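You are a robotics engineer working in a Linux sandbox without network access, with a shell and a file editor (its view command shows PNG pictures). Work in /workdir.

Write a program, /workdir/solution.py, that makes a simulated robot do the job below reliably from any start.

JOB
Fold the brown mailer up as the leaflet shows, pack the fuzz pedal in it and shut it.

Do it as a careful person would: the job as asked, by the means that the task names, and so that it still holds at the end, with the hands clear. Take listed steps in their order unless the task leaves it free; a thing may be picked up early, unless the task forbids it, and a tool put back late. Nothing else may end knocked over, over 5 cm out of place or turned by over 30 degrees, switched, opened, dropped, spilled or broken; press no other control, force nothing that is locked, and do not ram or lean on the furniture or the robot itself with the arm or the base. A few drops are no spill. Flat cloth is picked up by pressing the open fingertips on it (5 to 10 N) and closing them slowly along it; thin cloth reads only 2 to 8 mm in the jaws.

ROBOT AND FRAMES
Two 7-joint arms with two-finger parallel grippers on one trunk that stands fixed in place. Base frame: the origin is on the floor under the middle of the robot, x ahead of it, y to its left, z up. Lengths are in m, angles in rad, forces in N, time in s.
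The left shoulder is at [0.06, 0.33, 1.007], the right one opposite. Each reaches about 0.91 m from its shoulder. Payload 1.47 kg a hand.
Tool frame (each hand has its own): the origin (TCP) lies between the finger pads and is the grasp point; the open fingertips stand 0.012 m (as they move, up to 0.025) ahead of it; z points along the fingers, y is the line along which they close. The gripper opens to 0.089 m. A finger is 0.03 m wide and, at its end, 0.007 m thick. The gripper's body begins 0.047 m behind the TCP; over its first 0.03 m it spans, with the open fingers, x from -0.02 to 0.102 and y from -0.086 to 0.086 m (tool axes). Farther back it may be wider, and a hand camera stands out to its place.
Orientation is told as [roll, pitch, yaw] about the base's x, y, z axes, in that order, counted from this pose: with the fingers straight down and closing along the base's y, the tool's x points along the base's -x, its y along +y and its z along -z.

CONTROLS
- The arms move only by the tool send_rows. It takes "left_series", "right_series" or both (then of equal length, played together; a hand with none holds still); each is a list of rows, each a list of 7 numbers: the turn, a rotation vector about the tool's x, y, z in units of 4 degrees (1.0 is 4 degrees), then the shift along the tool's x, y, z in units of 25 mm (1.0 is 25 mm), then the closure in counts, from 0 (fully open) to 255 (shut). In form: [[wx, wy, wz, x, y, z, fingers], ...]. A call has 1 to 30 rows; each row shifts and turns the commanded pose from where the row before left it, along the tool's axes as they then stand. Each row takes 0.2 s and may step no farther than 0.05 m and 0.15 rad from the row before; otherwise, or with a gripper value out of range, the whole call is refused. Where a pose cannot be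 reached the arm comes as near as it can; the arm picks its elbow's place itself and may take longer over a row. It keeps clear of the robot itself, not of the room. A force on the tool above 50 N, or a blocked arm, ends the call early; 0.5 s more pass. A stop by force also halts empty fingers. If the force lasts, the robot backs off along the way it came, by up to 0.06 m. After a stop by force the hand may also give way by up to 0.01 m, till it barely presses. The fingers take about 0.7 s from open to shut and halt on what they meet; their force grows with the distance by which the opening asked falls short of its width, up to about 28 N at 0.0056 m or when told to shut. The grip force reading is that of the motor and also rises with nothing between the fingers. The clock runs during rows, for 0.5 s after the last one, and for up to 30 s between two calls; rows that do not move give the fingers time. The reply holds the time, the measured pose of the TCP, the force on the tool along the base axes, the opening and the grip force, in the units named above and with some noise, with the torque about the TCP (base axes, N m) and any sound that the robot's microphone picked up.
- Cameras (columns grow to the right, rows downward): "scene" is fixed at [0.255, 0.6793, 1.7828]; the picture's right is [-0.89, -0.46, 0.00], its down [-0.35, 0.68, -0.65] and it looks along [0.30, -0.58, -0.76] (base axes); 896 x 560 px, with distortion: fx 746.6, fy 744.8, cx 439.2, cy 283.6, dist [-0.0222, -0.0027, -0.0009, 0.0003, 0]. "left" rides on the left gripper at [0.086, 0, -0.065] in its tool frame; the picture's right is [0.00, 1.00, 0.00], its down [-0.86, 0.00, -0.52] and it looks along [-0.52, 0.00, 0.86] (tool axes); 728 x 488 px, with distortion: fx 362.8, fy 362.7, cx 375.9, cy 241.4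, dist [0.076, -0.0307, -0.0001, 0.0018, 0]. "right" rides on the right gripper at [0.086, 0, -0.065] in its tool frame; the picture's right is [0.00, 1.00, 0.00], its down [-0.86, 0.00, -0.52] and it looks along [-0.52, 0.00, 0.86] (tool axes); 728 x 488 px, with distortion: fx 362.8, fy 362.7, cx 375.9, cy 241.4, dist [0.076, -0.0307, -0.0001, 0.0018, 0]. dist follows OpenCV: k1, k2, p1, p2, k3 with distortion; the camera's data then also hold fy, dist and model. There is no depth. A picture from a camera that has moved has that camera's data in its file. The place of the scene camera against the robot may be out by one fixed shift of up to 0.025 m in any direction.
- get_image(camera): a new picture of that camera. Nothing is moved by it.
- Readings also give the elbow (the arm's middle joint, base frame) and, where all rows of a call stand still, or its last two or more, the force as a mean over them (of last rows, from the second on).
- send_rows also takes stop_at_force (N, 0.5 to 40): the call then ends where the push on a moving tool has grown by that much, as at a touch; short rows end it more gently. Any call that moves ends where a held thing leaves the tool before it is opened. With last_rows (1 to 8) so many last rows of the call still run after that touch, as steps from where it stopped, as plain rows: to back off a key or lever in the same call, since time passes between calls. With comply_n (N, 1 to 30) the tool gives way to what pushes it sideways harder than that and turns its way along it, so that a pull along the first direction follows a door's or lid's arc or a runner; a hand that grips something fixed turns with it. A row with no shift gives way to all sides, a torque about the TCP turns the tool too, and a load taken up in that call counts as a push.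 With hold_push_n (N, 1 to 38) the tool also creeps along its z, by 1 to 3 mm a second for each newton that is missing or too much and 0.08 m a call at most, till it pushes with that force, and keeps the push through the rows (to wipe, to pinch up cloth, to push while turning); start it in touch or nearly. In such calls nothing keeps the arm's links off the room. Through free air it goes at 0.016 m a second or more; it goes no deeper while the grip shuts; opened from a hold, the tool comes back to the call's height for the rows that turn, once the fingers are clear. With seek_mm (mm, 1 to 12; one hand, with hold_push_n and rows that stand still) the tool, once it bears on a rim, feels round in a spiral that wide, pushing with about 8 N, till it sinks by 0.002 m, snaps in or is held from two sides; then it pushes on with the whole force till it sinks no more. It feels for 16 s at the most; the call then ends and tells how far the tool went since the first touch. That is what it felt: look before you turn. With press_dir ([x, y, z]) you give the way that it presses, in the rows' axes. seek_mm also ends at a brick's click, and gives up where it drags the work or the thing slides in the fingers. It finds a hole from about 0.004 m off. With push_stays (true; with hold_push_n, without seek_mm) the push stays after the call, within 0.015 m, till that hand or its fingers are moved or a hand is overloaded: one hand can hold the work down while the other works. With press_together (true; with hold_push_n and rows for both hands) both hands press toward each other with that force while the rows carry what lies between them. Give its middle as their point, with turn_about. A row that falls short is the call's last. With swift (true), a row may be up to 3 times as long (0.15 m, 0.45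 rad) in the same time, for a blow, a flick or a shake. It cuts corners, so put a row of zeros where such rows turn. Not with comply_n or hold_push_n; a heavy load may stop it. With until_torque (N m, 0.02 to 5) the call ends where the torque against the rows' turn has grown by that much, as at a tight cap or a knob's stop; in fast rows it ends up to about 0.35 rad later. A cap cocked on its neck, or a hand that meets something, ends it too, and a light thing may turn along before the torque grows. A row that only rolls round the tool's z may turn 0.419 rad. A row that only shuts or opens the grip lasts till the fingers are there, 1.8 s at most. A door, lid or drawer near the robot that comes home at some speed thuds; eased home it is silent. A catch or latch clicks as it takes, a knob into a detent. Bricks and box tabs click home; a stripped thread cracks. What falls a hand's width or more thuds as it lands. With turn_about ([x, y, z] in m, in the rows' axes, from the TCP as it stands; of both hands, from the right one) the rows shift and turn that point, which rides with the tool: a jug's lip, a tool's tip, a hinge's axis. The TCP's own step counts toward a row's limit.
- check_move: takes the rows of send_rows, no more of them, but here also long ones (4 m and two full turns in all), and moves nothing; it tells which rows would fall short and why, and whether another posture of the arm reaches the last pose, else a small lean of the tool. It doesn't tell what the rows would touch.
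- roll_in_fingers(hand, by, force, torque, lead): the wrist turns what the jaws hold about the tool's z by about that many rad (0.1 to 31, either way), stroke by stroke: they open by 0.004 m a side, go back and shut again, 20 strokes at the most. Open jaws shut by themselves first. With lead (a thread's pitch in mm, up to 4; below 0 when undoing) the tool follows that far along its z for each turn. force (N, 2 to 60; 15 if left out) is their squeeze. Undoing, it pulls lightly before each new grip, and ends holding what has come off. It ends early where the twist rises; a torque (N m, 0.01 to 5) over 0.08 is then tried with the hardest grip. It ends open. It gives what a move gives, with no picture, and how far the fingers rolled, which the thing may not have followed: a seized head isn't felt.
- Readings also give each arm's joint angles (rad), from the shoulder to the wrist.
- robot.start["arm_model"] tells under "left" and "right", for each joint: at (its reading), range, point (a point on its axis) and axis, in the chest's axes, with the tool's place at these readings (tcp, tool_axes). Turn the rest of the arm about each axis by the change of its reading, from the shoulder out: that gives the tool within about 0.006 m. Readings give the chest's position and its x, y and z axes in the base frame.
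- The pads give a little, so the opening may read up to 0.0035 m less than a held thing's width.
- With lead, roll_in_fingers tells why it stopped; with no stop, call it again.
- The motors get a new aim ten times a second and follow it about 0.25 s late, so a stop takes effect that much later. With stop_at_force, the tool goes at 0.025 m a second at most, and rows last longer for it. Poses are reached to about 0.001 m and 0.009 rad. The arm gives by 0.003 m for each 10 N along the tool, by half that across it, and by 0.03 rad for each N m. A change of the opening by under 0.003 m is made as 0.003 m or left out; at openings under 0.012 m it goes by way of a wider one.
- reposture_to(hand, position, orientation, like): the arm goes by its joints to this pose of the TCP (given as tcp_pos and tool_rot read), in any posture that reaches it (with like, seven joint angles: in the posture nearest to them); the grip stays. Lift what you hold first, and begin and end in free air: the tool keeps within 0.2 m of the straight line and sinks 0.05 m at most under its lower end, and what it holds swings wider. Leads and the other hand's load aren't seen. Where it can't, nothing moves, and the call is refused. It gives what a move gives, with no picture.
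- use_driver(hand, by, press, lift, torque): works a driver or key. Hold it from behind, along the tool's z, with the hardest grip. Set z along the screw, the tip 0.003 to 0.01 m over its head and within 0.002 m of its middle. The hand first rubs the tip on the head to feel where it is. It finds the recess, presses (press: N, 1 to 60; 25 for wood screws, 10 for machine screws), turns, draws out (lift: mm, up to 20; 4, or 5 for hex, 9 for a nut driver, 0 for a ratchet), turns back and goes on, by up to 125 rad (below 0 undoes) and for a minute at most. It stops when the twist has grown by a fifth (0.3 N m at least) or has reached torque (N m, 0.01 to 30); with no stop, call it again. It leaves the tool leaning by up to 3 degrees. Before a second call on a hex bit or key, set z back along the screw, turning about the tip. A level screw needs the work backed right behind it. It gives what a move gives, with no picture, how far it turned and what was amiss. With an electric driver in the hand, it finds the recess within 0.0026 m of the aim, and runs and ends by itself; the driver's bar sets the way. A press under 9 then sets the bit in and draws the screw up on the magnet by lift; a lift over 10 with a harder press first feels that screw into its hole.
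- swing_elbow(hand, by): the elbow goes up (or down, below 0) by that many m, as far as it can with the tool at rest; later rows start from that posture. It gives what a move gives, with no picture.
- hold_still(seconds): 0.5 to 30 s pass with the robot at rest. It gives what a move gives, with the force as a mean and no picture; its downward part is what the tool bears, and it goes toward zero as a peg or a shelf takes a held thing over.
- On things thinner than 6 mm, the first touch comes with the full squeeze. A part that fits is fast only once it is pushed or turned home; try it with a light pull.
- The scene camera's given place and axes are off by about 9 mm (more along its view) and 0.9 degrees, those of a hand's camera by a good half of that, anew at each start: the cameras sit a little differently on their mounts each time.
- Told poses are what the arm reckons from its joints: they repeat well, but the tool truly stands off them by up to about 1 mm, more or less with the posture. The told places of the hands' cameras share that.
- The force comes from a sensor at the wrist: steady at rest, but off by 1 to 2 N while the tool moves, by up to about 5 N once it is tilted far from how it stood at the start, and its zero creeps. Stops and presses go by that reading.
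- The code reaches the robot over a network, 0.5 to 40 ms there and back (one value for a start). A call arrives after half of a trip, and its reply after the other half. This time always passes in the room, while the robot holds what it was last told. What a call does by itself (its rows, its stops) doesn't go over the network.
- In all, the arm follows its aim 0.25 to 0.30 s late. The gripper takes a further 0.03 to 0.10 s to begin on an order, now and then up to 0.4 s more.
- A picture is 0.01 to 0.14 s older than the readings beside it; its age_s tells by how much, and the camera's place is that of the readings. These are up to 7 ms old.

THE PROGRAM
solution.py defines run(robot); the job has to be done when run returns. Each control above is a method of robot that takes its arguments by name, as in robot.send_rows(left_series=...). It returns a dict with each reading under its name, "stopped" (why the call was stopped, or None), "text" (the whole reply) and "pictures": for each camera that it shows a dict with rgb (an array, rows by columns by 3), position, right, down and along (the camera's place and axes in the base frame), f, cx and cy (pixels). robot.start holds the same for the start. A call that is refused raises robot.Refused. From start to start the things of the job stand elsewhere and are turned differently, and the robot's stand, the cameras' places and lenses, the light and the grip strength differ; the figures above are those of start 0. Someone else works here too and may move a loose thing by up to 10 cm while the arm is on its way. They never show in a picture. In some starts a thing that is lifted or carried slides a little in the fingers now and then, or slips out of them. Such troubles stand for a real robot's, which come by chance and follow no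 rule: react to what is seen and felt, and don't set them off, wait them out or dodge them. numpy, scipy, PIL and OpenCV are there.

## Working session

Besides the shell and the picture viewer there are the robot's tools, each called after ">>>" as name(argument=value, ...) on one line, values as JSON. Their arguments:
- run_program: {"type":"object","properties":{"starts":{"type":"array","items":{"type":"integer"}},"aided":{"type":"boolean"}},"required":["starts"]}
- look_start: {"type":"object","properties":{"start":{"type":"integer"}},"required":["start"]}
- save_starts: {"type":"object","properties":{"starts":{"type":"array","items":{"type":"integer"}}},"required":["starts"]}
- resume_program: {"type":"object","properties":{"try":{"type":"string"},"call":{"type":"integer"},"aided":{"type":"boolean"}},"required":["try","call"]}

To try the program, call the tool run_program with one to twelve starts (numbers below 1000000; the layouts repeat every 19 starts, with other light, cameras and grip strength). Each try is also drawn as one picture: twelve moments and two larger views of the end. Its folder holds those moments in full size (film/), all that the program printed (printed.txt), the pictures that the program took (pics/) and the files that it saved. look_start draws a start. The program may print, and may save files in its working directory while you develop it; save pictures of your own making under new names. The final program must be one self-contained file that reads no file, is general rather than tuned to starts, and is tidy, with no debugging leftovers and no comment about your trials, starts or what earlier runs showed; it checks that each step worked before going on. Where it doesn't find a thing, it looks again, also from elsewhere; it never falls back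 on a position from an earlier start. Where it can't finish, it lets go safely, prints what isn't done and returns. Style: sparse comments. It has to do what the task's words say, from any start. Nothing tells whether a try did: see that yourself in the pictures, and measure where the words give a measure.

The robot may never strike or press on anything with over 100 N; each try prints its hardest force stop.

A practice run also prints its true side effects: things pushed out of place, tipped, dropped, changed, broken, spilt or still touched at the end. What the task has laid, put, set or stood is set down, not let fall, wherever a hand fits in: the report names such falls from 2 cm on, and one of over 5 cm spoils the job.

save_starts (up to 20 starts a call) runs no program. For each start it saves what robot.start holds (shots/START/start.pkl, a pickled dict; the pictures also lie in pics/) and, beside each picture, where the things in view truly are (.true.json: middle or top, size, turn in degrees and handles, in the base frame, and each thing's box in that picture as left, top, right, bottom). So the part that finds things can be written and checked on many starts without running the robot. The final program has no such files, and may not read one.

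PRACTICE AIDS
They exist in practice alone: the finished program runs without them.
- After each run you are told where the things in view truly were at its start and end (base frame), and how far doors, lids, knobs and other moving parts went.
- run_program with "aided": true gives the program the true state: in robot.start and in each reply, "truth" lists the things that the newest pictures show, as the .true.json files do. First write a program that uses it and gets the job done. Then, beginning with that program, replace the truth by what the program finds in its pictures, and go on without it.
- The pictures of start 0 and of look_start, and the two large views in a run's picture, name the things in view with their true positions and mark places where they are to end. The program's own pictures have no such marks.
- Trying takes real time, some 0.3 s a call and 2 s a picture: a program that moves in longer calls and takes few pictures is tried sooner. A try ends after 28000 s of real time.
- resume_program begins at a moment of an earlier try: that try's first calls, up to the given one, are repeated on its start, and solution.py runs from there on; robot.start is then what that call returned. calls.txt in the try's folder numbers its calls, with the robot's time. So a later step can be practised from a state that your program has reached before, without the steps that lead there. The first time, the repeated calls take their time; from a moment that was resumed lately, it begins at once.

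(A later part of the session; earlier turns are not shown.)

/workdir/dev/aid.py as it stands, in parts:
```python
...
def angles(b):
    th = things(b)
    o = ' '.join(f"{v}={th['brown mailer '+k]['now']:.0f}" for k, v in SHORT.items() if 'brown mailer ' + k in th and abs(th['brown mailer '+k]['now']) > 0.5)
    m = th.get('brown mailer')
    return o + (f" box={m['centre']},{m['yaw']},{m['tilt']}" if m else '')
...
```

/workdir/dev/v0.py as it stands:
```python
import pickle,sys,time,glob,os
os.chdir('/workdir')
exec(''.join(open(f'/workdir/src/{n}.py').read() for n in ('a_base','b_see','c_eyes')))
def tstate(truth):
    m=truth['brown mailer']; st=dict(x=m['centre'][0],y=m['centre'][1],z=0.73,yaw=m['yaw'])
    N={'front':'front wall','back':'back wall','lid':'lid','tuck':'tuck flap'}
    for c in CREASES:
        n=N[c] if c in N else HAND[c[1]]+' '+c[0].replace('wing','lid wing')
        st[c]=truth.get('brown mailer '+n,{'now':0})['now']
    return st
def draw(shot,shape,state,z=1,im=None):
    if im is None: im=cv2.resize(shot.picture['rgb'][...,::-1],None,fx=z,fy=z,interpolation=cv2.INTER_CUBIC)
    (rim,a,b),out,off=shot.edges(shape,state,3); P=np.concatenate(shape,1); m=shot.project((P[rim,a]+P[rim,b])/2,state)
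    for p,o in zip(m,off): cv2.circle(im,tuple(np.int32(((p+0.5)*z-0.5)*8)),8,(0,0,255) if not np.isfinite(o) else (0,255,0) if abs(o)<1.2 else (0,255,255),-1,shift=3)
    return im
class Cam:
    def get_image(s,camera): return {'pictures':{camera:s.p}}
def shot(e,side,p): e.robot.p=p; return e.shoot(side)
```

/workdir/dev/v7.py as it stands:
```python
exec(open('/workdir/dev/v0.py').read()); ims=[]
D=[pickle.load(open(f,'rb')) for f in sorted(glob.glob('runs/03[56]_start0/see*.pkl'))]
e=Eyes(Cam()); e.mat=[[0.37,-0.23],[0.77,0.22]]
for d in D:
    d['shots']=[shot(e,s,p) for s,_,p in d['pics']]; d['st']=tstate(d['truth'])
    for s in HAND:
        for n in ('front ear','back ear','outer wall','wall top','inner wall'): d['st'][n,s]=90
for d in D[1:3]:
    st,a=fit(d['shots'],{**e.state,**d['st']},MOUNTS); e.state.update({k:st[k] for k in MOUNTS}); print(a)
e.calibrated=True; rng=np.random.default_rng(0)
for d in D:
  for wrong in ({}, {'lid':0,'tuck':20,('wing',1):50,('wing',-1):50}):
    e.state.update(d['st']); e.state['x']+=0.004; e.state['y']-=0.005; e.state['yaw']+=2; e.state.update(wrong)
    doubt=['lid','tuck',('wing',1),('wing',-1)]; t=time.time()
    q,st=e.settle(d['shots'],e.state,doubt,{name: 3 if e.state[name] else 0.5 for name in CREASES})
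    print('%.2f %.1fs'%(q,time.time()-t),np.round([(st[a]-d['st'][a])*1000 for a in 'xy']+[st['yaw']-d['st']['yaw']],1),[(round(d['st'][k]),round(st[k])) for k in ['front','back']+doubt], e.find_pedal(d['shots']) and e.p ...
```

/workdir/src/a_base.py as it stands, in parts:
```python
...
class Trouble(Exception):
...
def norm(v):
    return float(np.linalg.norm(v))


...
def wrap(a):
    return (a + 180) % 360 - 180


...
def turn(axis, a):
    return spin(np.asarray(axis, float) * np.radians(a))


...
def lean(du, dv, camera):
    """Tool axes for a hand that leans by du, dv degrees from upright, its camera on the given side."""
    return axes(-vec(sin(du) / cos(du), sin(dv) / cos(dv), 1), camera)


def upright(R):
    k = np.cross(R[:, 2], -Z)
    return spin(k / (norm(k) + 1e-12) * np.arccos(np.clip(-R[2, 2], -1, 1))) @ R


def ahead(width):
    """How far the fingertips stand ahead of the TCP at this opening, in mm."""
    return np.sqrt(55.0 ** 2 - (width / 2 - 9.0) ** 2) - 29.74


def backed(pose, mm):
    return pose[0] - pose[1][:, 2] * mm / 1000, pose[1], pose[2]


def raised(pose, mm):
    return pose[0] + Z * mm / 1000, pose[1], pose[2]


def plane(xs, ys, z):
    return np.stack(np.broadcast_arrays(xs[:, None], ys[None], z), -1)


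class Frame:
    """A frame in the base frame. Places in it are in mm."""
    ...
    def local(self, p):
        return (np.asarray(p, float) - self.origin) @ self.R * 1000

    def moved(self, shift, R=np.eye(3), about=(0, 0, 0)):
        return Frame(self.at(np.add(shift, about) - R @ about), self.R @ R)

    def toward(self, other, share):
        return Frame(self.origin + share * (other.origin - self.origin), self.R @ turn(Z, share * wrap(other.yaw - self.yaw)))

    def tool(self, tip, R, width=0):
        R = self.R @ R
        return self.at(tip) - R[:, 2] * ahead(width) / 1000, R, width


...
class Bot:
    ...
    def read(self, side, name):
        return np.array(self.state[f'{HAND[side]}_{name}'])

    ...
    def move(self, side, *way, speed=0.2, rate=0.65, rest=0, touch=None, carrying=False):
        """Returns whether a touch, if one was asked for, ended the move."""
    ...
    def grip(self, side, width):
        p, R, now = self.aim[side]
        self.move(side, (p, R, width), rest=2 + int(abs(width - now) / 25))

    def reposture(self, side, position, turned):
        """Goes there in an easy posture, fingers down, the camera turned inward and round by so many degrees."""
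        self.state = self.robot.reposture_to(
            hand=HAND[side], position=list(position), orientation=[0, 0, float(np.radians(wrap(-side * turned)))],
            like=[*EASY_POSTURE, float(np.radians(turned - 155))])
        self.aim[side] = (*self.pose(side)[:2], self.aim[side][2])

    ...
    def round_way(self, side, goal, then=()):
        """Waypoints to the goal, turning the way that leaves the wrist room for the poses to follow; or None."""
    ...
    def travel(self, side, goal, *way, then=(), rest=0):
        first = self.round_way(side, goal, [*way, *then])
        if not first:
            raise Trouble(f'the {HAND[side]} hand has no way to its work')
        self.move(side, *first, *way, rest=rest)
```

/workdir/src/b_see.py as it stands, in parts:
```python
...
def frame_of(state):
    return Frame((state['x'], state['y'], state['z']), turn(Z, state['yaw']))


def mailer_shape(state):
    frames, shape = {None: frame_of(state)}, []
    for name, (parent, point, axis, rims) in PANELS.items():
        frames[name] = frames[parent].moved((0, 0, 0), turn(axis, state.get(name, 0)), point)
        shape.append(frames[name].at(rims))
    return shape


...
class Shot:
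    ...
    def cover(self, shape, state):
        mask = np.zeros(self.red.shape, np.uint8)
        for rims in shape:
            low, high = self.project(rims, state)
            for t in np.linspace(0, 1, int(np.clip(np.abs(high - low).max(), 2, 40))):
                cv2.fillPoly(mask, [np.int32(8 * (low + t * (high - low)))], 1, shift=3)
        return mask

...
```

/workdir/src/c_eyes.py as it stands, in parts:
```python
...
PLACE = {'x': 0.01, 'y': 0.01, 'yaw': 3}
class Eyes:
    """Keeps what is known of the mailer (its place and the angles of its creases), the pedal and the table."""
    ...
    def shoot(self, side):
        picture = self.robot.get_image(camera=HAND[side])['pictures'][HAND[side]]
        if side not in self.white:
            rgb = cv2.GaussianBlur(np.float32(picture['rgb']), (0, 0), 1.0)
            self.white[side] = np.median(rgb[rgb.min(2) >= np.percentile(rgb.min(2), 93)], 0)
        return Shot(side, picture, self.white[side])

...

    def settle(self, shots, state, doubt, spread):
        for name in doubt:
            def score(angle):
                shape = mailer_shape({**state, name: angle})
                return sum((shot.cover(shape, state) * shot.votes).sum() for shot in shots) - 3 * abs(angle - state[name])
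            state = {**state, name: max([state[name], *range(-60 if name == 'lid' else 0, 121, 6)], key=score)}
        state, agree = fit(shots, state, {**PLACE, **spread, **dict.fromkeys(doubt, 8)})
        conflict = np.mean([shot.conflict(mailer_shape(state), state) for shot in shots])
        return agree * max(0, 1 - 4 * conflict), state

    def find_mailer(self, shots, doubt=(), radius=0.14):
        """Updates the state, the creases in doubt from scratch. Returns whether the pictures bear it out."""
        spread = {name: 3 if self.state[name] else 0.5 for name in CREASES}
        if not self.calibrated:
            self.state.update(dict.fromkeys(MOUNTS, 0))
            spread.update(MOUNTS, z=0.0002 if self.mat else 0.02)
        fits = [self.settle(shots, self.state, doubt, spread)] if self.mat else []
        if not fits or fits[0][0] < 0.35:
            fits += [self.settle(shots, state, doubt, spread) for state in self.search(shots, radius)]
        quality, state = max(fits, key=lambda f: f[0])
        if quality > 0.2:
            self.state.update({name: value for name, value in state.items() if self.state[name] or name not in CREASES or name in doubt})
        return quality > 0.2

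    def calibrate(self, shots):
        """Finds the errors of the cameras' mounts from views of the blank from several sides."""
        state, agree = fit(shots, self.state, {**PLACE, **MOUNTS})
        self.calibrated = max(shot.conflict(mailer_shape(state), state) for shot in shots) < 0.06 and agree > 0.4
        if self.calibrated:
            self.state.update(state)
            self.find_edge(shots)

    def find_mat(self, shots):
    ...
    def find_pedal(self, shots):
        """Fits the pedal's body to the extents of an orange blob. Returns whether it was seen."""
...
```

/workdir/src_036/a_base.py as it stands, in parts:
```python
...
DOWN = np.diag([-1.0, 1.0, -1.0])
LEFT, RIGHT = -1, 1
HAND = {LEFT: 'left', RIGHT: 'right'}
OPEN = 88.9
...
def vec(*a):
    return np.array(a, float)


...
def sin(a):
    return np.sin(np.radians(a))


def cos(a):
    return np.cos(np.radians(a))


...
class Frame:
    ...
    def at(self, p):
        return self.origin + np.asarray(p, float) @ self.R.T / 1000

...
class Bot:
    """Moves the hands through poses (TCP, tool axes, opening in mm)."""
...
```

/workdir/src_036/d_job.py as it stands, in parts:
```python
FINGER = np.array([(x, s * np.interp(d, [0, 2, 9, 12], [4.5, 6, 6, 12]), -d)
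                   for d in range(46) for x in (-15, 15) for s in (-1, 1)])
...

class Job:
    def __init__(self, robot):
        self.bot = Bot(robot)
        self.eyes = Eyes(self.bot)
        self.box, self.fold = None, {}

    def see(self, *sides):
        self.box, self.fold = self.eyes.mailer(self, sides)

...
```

```bash
cd /workdir; python - <<'E'
s=open('src/c_eyes.py').read()
a=s.index("    def settle"); b=s.index("    def find_mailer")
s=s[:a]+'''    def settle(self, shots, state, doubt, spread):
        """Fits the mailer from this state on, trying all angles for the creases in doubt. Gives quality and state."""
        def score(name, angle):
            shape = mailer_shape({**state, name: angle})
            return sum((shot.cover(shape, state) * shot.votes).sum() for shot in shots) - 10 * abs(angle - state[name])

        spread = {**PLACE, **spread, **dict.fromkeys(doubt, 6)}
        state, agree = fit(shots, state, spread)
        for name in 2 * list(doubt):
            angle = max(range(-60 if name == 'lid' else 0, 97, 6), key=lambda a: score(name, a))
            if score(name, angle) > score(name, state[name]) + 150:
                state, agree = fit(shots, {**state, name: angle}, spread)
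        conflict = np.mean([shot.conflict(mailer_shape(state), state) for shot in shots])
        return agree * max(0, 1 - 4 * conflict), state

'''+s[b:]
open('src/c_eyes.py','w').write(s)
E
python dev/v7.py
python - <<'E'
s=open('/workdir/src_036/d_job.py').read()
head=s[:s.index("class Job:")]
body='''class Work:
    """The looks and moves that the steps of the job share."""

    def __init__(self, robot):
        self.bot, self.eyes = Bot(robot), Eyes(robot)
        self.troubles = Trouble, robot.Refused
        self.fold = self.eyes.state
        self.pinned = self.holder = self.carrier = None
        self.held, self.wall, self.packed = None, 0, False

    @property
    def box(self):
        return frame_of(self.eyes.state)

    def place(self, x, y, yaw=-90):
        return Frame((x, y, self.box.origin[2]), turn(Z, yaw))

    @property
    def middle(self):
        return (self.eyes.mat[0][1] + self.eyes.mat[1][1]) / 2

    @property
    def edge_place(self):
        """Where the front wall overhangs the table, so that a finger gets under it."""
        return self.place(self.eyes.edge + 0.075, np.clip(0.02, self.middle - 0.12, self.middle + 0.015))

    @property
    def inner_place(self):
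        return self.place(max(0.44, self.eyes.edge + 0.1), np.clip(0.02, self.middle - 0.05, self.middle + 0.015))

    def home(self, side, turned=180):
        p, R, width = self.bot.aim[side]
        if p[2] < 1.0:
            self.bot.move(side, (vec(*p[:2], 1.0), R, width), rest=1)
        self.bot.reposture(side, (0.43, -0.36 * side, 1.05), turned)

    def shot(self, side, pose):
        """A picture from this pose, in a list that is empty if the hand can't get there."""
        way = self.bot.round_way(side, pose)
        if not way:
            return []
        self.bot.move(side, *way, rest=2)
        return [self.eyes.shoot(side)]

    def survey(self):
        eyes = self.eyes
        for x, y in ((0.38, 0.08), (0.42, 0.2), (0.42, -0.05), (0.48, 0.08)):
            for side in (LEFT, RIGHT) if y > 0 else (RIGHT, LEFT):
                self.bot.reposture(side, (x, y - 0.16 * side, 1.15), 0)
                self.bot.grip(side, OPEN)
            shots = [eyes.shoot(side) for side in HAND]
            if eyes.find_mailer(shots, radius=0.3) and eyes.find_mat(shots) and eyes.find_pedal(shots):
                return
        raise Trouble("the mailer, the pedal or the table's edge is not to be seen")

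    def overlook(self, side):
        """Looks at the flat blank from high up, and at the pedal if that is in view."""
        R, shots = upright(self.bot.aim[side][1]), []
        for shift in (0, 0.08, -0.08):
            centre = self.box.at((0, 30, 0)) + shift * Y
            shots += self.shot(side, (vec(min(centre[0], 0.5), centre[1], centre[2] + 0.32) + 0.07 * R[:, 0], R, OPEN))
            if shots and self.eyes.find_mailer(shots):
                self.eyes.find_pedal(shots)
                return
        raise Trouble('the blank is not to be seen')

    def see(self, side, doubt=()):
        """Looks at the mailer from two places, and from higher up if those don't do."""
        if upright(self.bot.aim[side][1])[:, 0] @ self.box.R[:, 1] < -0.9:
            camera, tips = -Y, [(50, 0, 235), (150, -10, 235), (130, -20, 310), (40, 10, 310)]
        else:
            camera, tips = side * X, [(70, 70, 235), (90, -40, 235), (110, -20, 310), (90, 80, 310)]
        box, shots, found = self.box, [], False
        for u, v, z in tips:
            shots += self.shot(side, box.tool((u * side, v, z), lean(0, 0, camera), 70))
            found = len(shots) > 1 and self.eyes.find_mailer(shots, doubt)
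            if found:
                break
        self.bot.move(side, self.parked(side, *self.bot.aim[side][1:]))
        if not found:
            raise Trouble('the mailer is not to be seen')
        return shots

    def parked(self, side, R, width=0):
        return self.box.at((200 * side, 10, 195)), upright(R), width

    def reach(self, side, pose, back=50, via=(), then=()):
        self.bot.travel(side, self.parked(side, *pose[1:]), *via, backed(pose, back), then=[pose, *then])
        if back and self.bot.move(side, pose, speed=0.025, touch=8):
            raise Trouble(f'something is in the way of the {HAND[side]} hand')

    def withdraw(self, side, back=50, via=()):
        pose = backed(self.bot.aim[side], back)
        self.bot.move(side, pose, speed=0.1)
        self.bot.move(side, *via, self.parked(side, pose[1], pose[2]))

    def press(self, side, u, v, R, deep=8):
        z = 3 - (FINGER @ R.T)[:, 2].min()
        self.bot.move(side, self.box.tool((u, v, z + 12), R), speed=0.1)
        self.bot.move(side, self.box.tool((u, v, z - deep), R), speed=0.04, rest=2)

    def let_up(self, side):
        self.bot.move(side, raised(self.bot.aim[side], 25), speed=0.06)
        self.withdraw(side, 70)

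    def pin(self, u, v, R):
        """The left hand presses the blank on the table there."""
        if self.pinned != (u, v):
            self.release()
            self.reach(LEFT, self.box.tool((u, v, 60), R), back=0)
            self.pinned = u, v
            self.press(LEFT, u, v, R)

    def wall_pose(self, side, width=0):
        height = 41 if self.packed else 28
        tip = vec(30 * side, -44 - height * cos(self.wall), 1.5 + height * sin(self.wall))
        return self.held.tool(tip, turn(X, 90 - self.wall) @ lean(25 * side, 0, side * X), width)

    def hold(self, side):
        """The hand on this side takes the box by its front wall."""
        if self.holder == side:
            return
        if self.holder:
            self.release()
        self.see(side)
        self.held, self.wall = self.box, self.fold['front']
        self.reach(side, self.wall_pose(side, 16 if self.packed else 34), back=70)
        self.release()
        self.holder = side
        self.bot.move(side, self.wall_pose(side), speed=0.02, rest=4)
        if not 0.8 < self.bot.width(side) < 5:
            raise Trouble('the front wall is not in the fingers')

    def release(self):
        pinned, holder, self.pinned, self.holder = self.pinned, self.holder, None, None
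        if pinned:
            self.let_up(LEFT)
        if holder:
            self.bot.grip(holder, 12 if self.packed else 24)
            self.withdraw(holder, 70)

    def let_go(self):
        """Gets both hands free and clear, whatever they were doing."""
        for side in sorted(HAND, key=lambda s: s == (self.holder or self.pinned and LEFT)):
            try:
                self.bot.aim[side] = (*self.bot.pose(side)[:2], self.bot.aim[side][2])
                if side == self.carrier and self.bot.width(side) > 15:
                    self.bot.move(side, raised(self.bot.aim[side], -100), speed=0.02, touch=3)
                if 0.8 < self.bot.width(side) < 48:
                    self.bot.grip(side, self.bot.width(side) + 12)
                if self.box.local(self.bot.tip(side))[2] < 160:
                    self.withdraw(side, 70)
                self.home(side)
            except self.troubles as trouble:
                print('While letting go:', trouble)
        self.pinned = self.holder = self.carrier = None


class Pedal(Work):
    """Picks the pedal up and sets it down."""

    def seek_pedal(self, side):
        (front, _), (back, _) = self.eyes.mat
        self.home(side, 0)
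        for y in (self.eyes.pedal.origin[1], self.middle - 0.1, self.middle + 0.1):
            if self.eyes.find_pedal(self.shot(side, (vec(0.65 * front + 0.35 * back, y, 1.1), DOWN, OPEN))):
                return
        raise Trouble('the pedal is not to be seen')

    def grasp(self, side, pedal, pitch, roll=0, width=43):
        """The hand on the pedal, its camera at the far end, leaning toward the shoulder by these angles."""
        out = pedal.origin - (0.06, -0.33 * side, 0)
        if pedal.R[:, 0] @ turn(Z, -20 * side * (not pitch)) @ out < 0:
            pedal = pedal.moved((0, 0, 0), turn(Z, 180))
        R = turn(X, np.copysign(roll, out @ pedal.R[:, 1])) @ lean(-pitch, 0, X)
        return pedal.tool((0, 0, max(9, 2 + 15 * sin(pitch) + (width / 2 + 4) * sin(roll))), R, width)

    def pick(self, side, spot=None):
        """Lifts the pedal, as upright as the hand can reach it and the spot. Gives the hand's pitch and roll."""
        bot = self.bot
        for _ in range(5):
            pedal = self.eyes.pedal
            boxed = self.fold['front'] > 80 and (np.abs(self.box.local(pedal.origin)[:2]) < (60, 40)).all()
            width = 56 if boxed else 76
            for pitch, roll in ((0, 0), (14, 0), (28, 0), (0, 10), (20, 10), (32, 12), (0, 18), (20, 18)):
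                grasp = self.grasp(side, pedal, pitch, roll, width)
                way = bot.round_way(side, backed(grasp, 170), [grasp] + ([self.grasp(side, spot, pitch)] if spot else []))
                if way:
                    break
            else:
                raise Trouble('the pedal is out of reach')
            bot.move(side, *way, backed(grasp, 110), rest=2)
            if not self.eyes.find_pedal([self.eyes.shoot(side)]):
                self.seek_pedal(side)
            elif norm(self.eyes.pedal.origin - pedal.origin) < 0.015 and abs(wrap(2 * (self.eyes.pedal.yaw - pedal.yaw))) < 16:
                break
            else:
                bot.move(side, backed(grasp, 170))
        else:
            raise Trouble("the pedal doesn't stay in its place")
        grasp = min((self.grasp(side, self.eyes.pedal, pitch, roll, width), self.grasp(side, pedal, pitch, roll, width)),
                    key=lambda pose: pose[1][:, 0] @ grasp[1][:, 0] < 0)
        bot.move(side, backed(grasp, 35), speed=0.08)
        if bot.move(side, grasp, speed=0.025, touch=5):
            raise Trouble('a finger has landed on something beside the pedal')
        narrow = raised(grasp, -(width - 46) / 2 * sin(roll))[0] - grasp[1][:, 2] * (ahead(46) - ahead(width)) / 1000
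        bot.move(side, (narrow, grasp[1], 46), speed=0.01, rest=1)
        self.carrier = side
        bot.grip(side, 0)
        self.carry(side, raised(bot.aim[side], 15), speed=0.04)
        return pitch, roll

    def carry(self, side, *way, **how):
        touched = self.bot.move(side, *[(p, R, 0) for p, R, _ in way], carrying=True, **{'speed': 0.1, **how})
        if not 16 < self.bot.width(side) < 47:
            raise Trouble('the pedal is not in the fingers')
        return touched

    def set_down(self, side, pose):
        self.carry(side, raised(pose, 12), speed=0.06)
        self.carry(side, raised(pose, -8), speed=0.01, touch=3)
        self.bot.grip(side, self.bot.width(side) + 10)
        self.carrier = None
        self.bot.move(side, backed(self.bot.aim[side], 110), speed=0.08, rest=2)

    def move_pedal(self, side, spot, pitch):
        pose = self.grasp(side, spot, pitch)
        self.carry(side, raised(pose, 15))
        self.set_down(side, pose)
        self.eyes.pedal = spot
        self.eyes.find_pedal([self.eyes.shoot(side)])
        self.bot.move(side, backed(self.bot.aim[side], 70))


class Job(Pedal):
    def route(self):
        """The places through which the blank is slid. Wide turns are made at the middle of the mat's front."""
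        box, goal = self.box, self.edge_place
        angle = wrap(goal.yaw - box.yaw)
        if abs(angle) < 40:
            return [goal]
        yaws = box.yaw + np.linspace(0, angle - np.copysign(15, angle), int(abs(angle) / 60) + 2)
        stops = [self.place(self.eyes.edge + 0.125, self.middle + 0.03, yaw).moved((0, -31, 0)) for yaw in yaws]
        return stops[norm(stops[0].origin - box.origin) < 0.045:] + [goal]

    def room(self):
        """Tells for a place of the pedal how many mm it has to spare beside the blank's way and the hands."""
        blank = np.concatenate([t * rims[0] + (1 - t) * rims[0].mean(0) for *_, rims in PANELS.values() for t in (1, 0.5)])
        stops = [self.box, *self.route()]
        taken = [a.toward(b, t).at(blank) for a, b in zip(stops, stops[1:]) for t in np.linspace(0.2, 1, 9)]
        for u, v in ((330, 100), (150, 140)):
            taken.append(self.inner_place.at(plane(np.arange(-u, u + 1, 10), np.arange(-100, v + 1, 10), 0).reshape(-1, 3)))
        now, later = cKDTree(self.box.at(blank)), cKDTree(np.concatenate(taken))

        def spare(pedal):
            rim = pedal.at(PEDAL[:len(PEDAL) // 2:2])
            return min(1000 * now.query(rim)[0].min() - 5, 1000 * later.query(rim)[0].min() - 12)
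        return spare

    def clear_way(self, spare):
        (_, right), (back, left) = self.eyes.mat
        side = RIGHT if self.eyes.pedal.origin[1] < self.middle + 0.05 else LEFT

        def merit(spot):
            distance = np.hypot(spot.origin[0] - 0.06, spot.origin[1] + 0.33 * side)
            return min(spare(spot), 25) - 300 * max(0, distance - 0.69) - 10 * distance

        spots = [self.place(x, y, yaw) for x in np.arange(back - 0.04, back - 0.2, -0.015)
                 for y in np.arange(right + 0.03, left - 0.025, 0.015) for yaw in (-45, 0, 45)]
        spot = max(spots, key=merit)
        self.home(-side)
        self.home(side)
        self.move_pedal(side, spot, self.pick(side, spot)[0])
        self.overlook(side)

    def slide(self, goal):
        """One stroke with the open fingertips. They slip on the card, so they go farther than it is to go."""
        bot, box = self.bot, self.box
        shift, angle = box.local(goal.origin) * (1, 1, 0), wrap(goal.yaw - box.yaw)
        part = min(1, 130 / (norm(shift) + 1), 60 / (abs(angle) + 0.1))
        shift, angle = shift * part, angle * part
        spot = vec(0, 25, 0) - 0.3 * shift * (1, 0.8, 0)
        spot[1] = max(spot[1], 10)
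        shift = shift + turn(Z, angle) @ spot - spot
        side = LEFT if box.at(spot + shift / 2)[1] > 0.02 else RIGHT
        table = self.place(*box.at(spot)[:2])
        end = table.local(box.at(spot + shift / 0.7))

        def pose(t, z):
            return table.tool(end * t + z * Z, turn(Z, angle / 0.45 * (t - 0.5)) @ lean(0, 0, Y), OPEN)

        if abs(bot.aim[-side][0][1]) < 0.33:
            self.home(-side)
        bot.travel(side, pose(0, 150), pose(0, 18), then=[pose(0.5, 0), pose(1, 0)])
        touched = bot.move(side, pose(0, -12), speed=0.01, touch=4)
        card = table.local(bot.tip(side))[2]
        if not touched or card > 14:
            raise Trouble('the fingertips have not met the blank')
        self.eyes.state['z'] += (card - 3) / 1000
        bot.move(side, pose(0, card - 4.5), speed=0.02, rest=1)
        bot.move(side, *[pose(t, card - 4.5) for t in np.linspace(0.2, 1, 5)], speed=0.06, rate=0.5, rest=1)
        bot.move(side, pose(1, card + 12), speed=0.04)
        bot.move(side, pose(1, 150))
        self.overlook(side)

    def in_place(self, slack=1):
        miss, angle = self.edge_place.local(self.box.origin), wrap(self.edge_place.yaw - self.box.yaw)
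        return abs(miss[0]) < 15 * slack and abs(miss[1]) < 5 * slack and abs(angle) < 3 * slack

    def square_up(self, slack):
        for _ in range(14):
            spare = self.room()
            if spare(self.eyes.pedal) < 0 and not self.in_place(2):
                self.clear_way(spare)
            elif self.in_place(slack):
                return
            else:
                self.slide(self.route()[0])
        raise Trouble("the blank won't come to the table's edge")

    def lay_out(self):
        """Slides the blank to the table's edge, lid away from the robot, and gauges the cameras on it."""
        self.survey()
        self.square_up(3)
        if not self.eyes.calibrated:
            shots = []
            for side in HAND:
                self.home(-side)
                self.home(side, 90)
                for camera in (-side * X, Y, side * X):
                    shots += self.shot(side, self.box.tool(vec(0, 30, 255) + 50 * camera, lean(0, 0, camera), OPEN))
            self.eyes.calibrate(shots)
            self.eyes.find_pedal(shots)
        if not self.eyes.calibrated:
            raise Trouble("the cameras' views of the blank don't agree")
        self.square_up(1)
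        self.home(LEFT)
        self.home(RIGHT, 270)
'''
open('/workdir/src/d_job.py','w').write(head+body)
E
```

```text
0.6007677543186181
0.7113970588235294
0.66 1.3s [ 0.5 -0.3  0.2] [(90, 90), (88, 88), (-43, -44), (-2, -2), (0, 0), (1, 0)] [ 0.634 -0.2    0.73 ]
0.61 1.2s [ 0.5 -0.3  0.3] [(90, 90), (88, 88), (-43, -45), (-2, 3), (0, 10), (1, 80)] [ 0.634 -0.2    0.73 ]
0.65 1.0s [ 0.4 -0.6  0.2] [(90, 90), (89, 90), (-43, -43), (-2, -4), (0, 0), (1, 1)] [0.44  0.021 0.73 ]
0.62 1.2s [ 0.4 -0.4  0.3] [(90, 90), (89, 89), (-43, -45), (-2, 6), (0, 14), (1, 4)] [0.44  0.021 0.73 ]
0.73 0.9s [ 0.2  0.3 -0.2] [(90, 90), (89, 90), (-43, -44), (53, 53), (0, -1), (1, 2)] [0.439 0.016 0.73 ]
0.73 1.3s [ 0.2  0.3 -0.2] [(90, 90), (89, 90), (-43, -44), (53, 53), (0, -1), (1, 2)] [0.439 0.016 0.73 ]
0.84 0.8s [-0.5  0.4 -0.1] [(90, 90), (90, 90), (-41, -41), (53, 53), (0, -1), (95, 94)] [0.439 0.016 0.73 ]
0.83 1.0s [-0.6  0.4 -0.2] [(90, 90), (90, 89), (-41, -39), (53, 53), (0, -1), (95, 65)] [0.439 0.016 0.73 ]
0.76 0.7s [ 0.7 -0.4  0.4] [(90, 91), (90, 89), (-40, -39), (53, 53), (96, 95), (95, 97)] [0.438 0.022 0.73 ]
0.76 1.4s [ 0.6 -0.4  0.4] [(90, 91), (90, 89), (-40, -38), (53, 53), (96, 66), (95, 97)] [0.438 0.022 0.73 ]
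0.90 0.7s [ 0.2 -1.2  0.6] [(89, 90), (91, 90), (92, 90), (88, 88), (96, 96), (95, 95)] False
0.14 1.2s [ 0.3 -1.3  0.6] [(89, 90), (91, 91), (92, 17), (88, 0), (96, 48), (95, 24)] False
```

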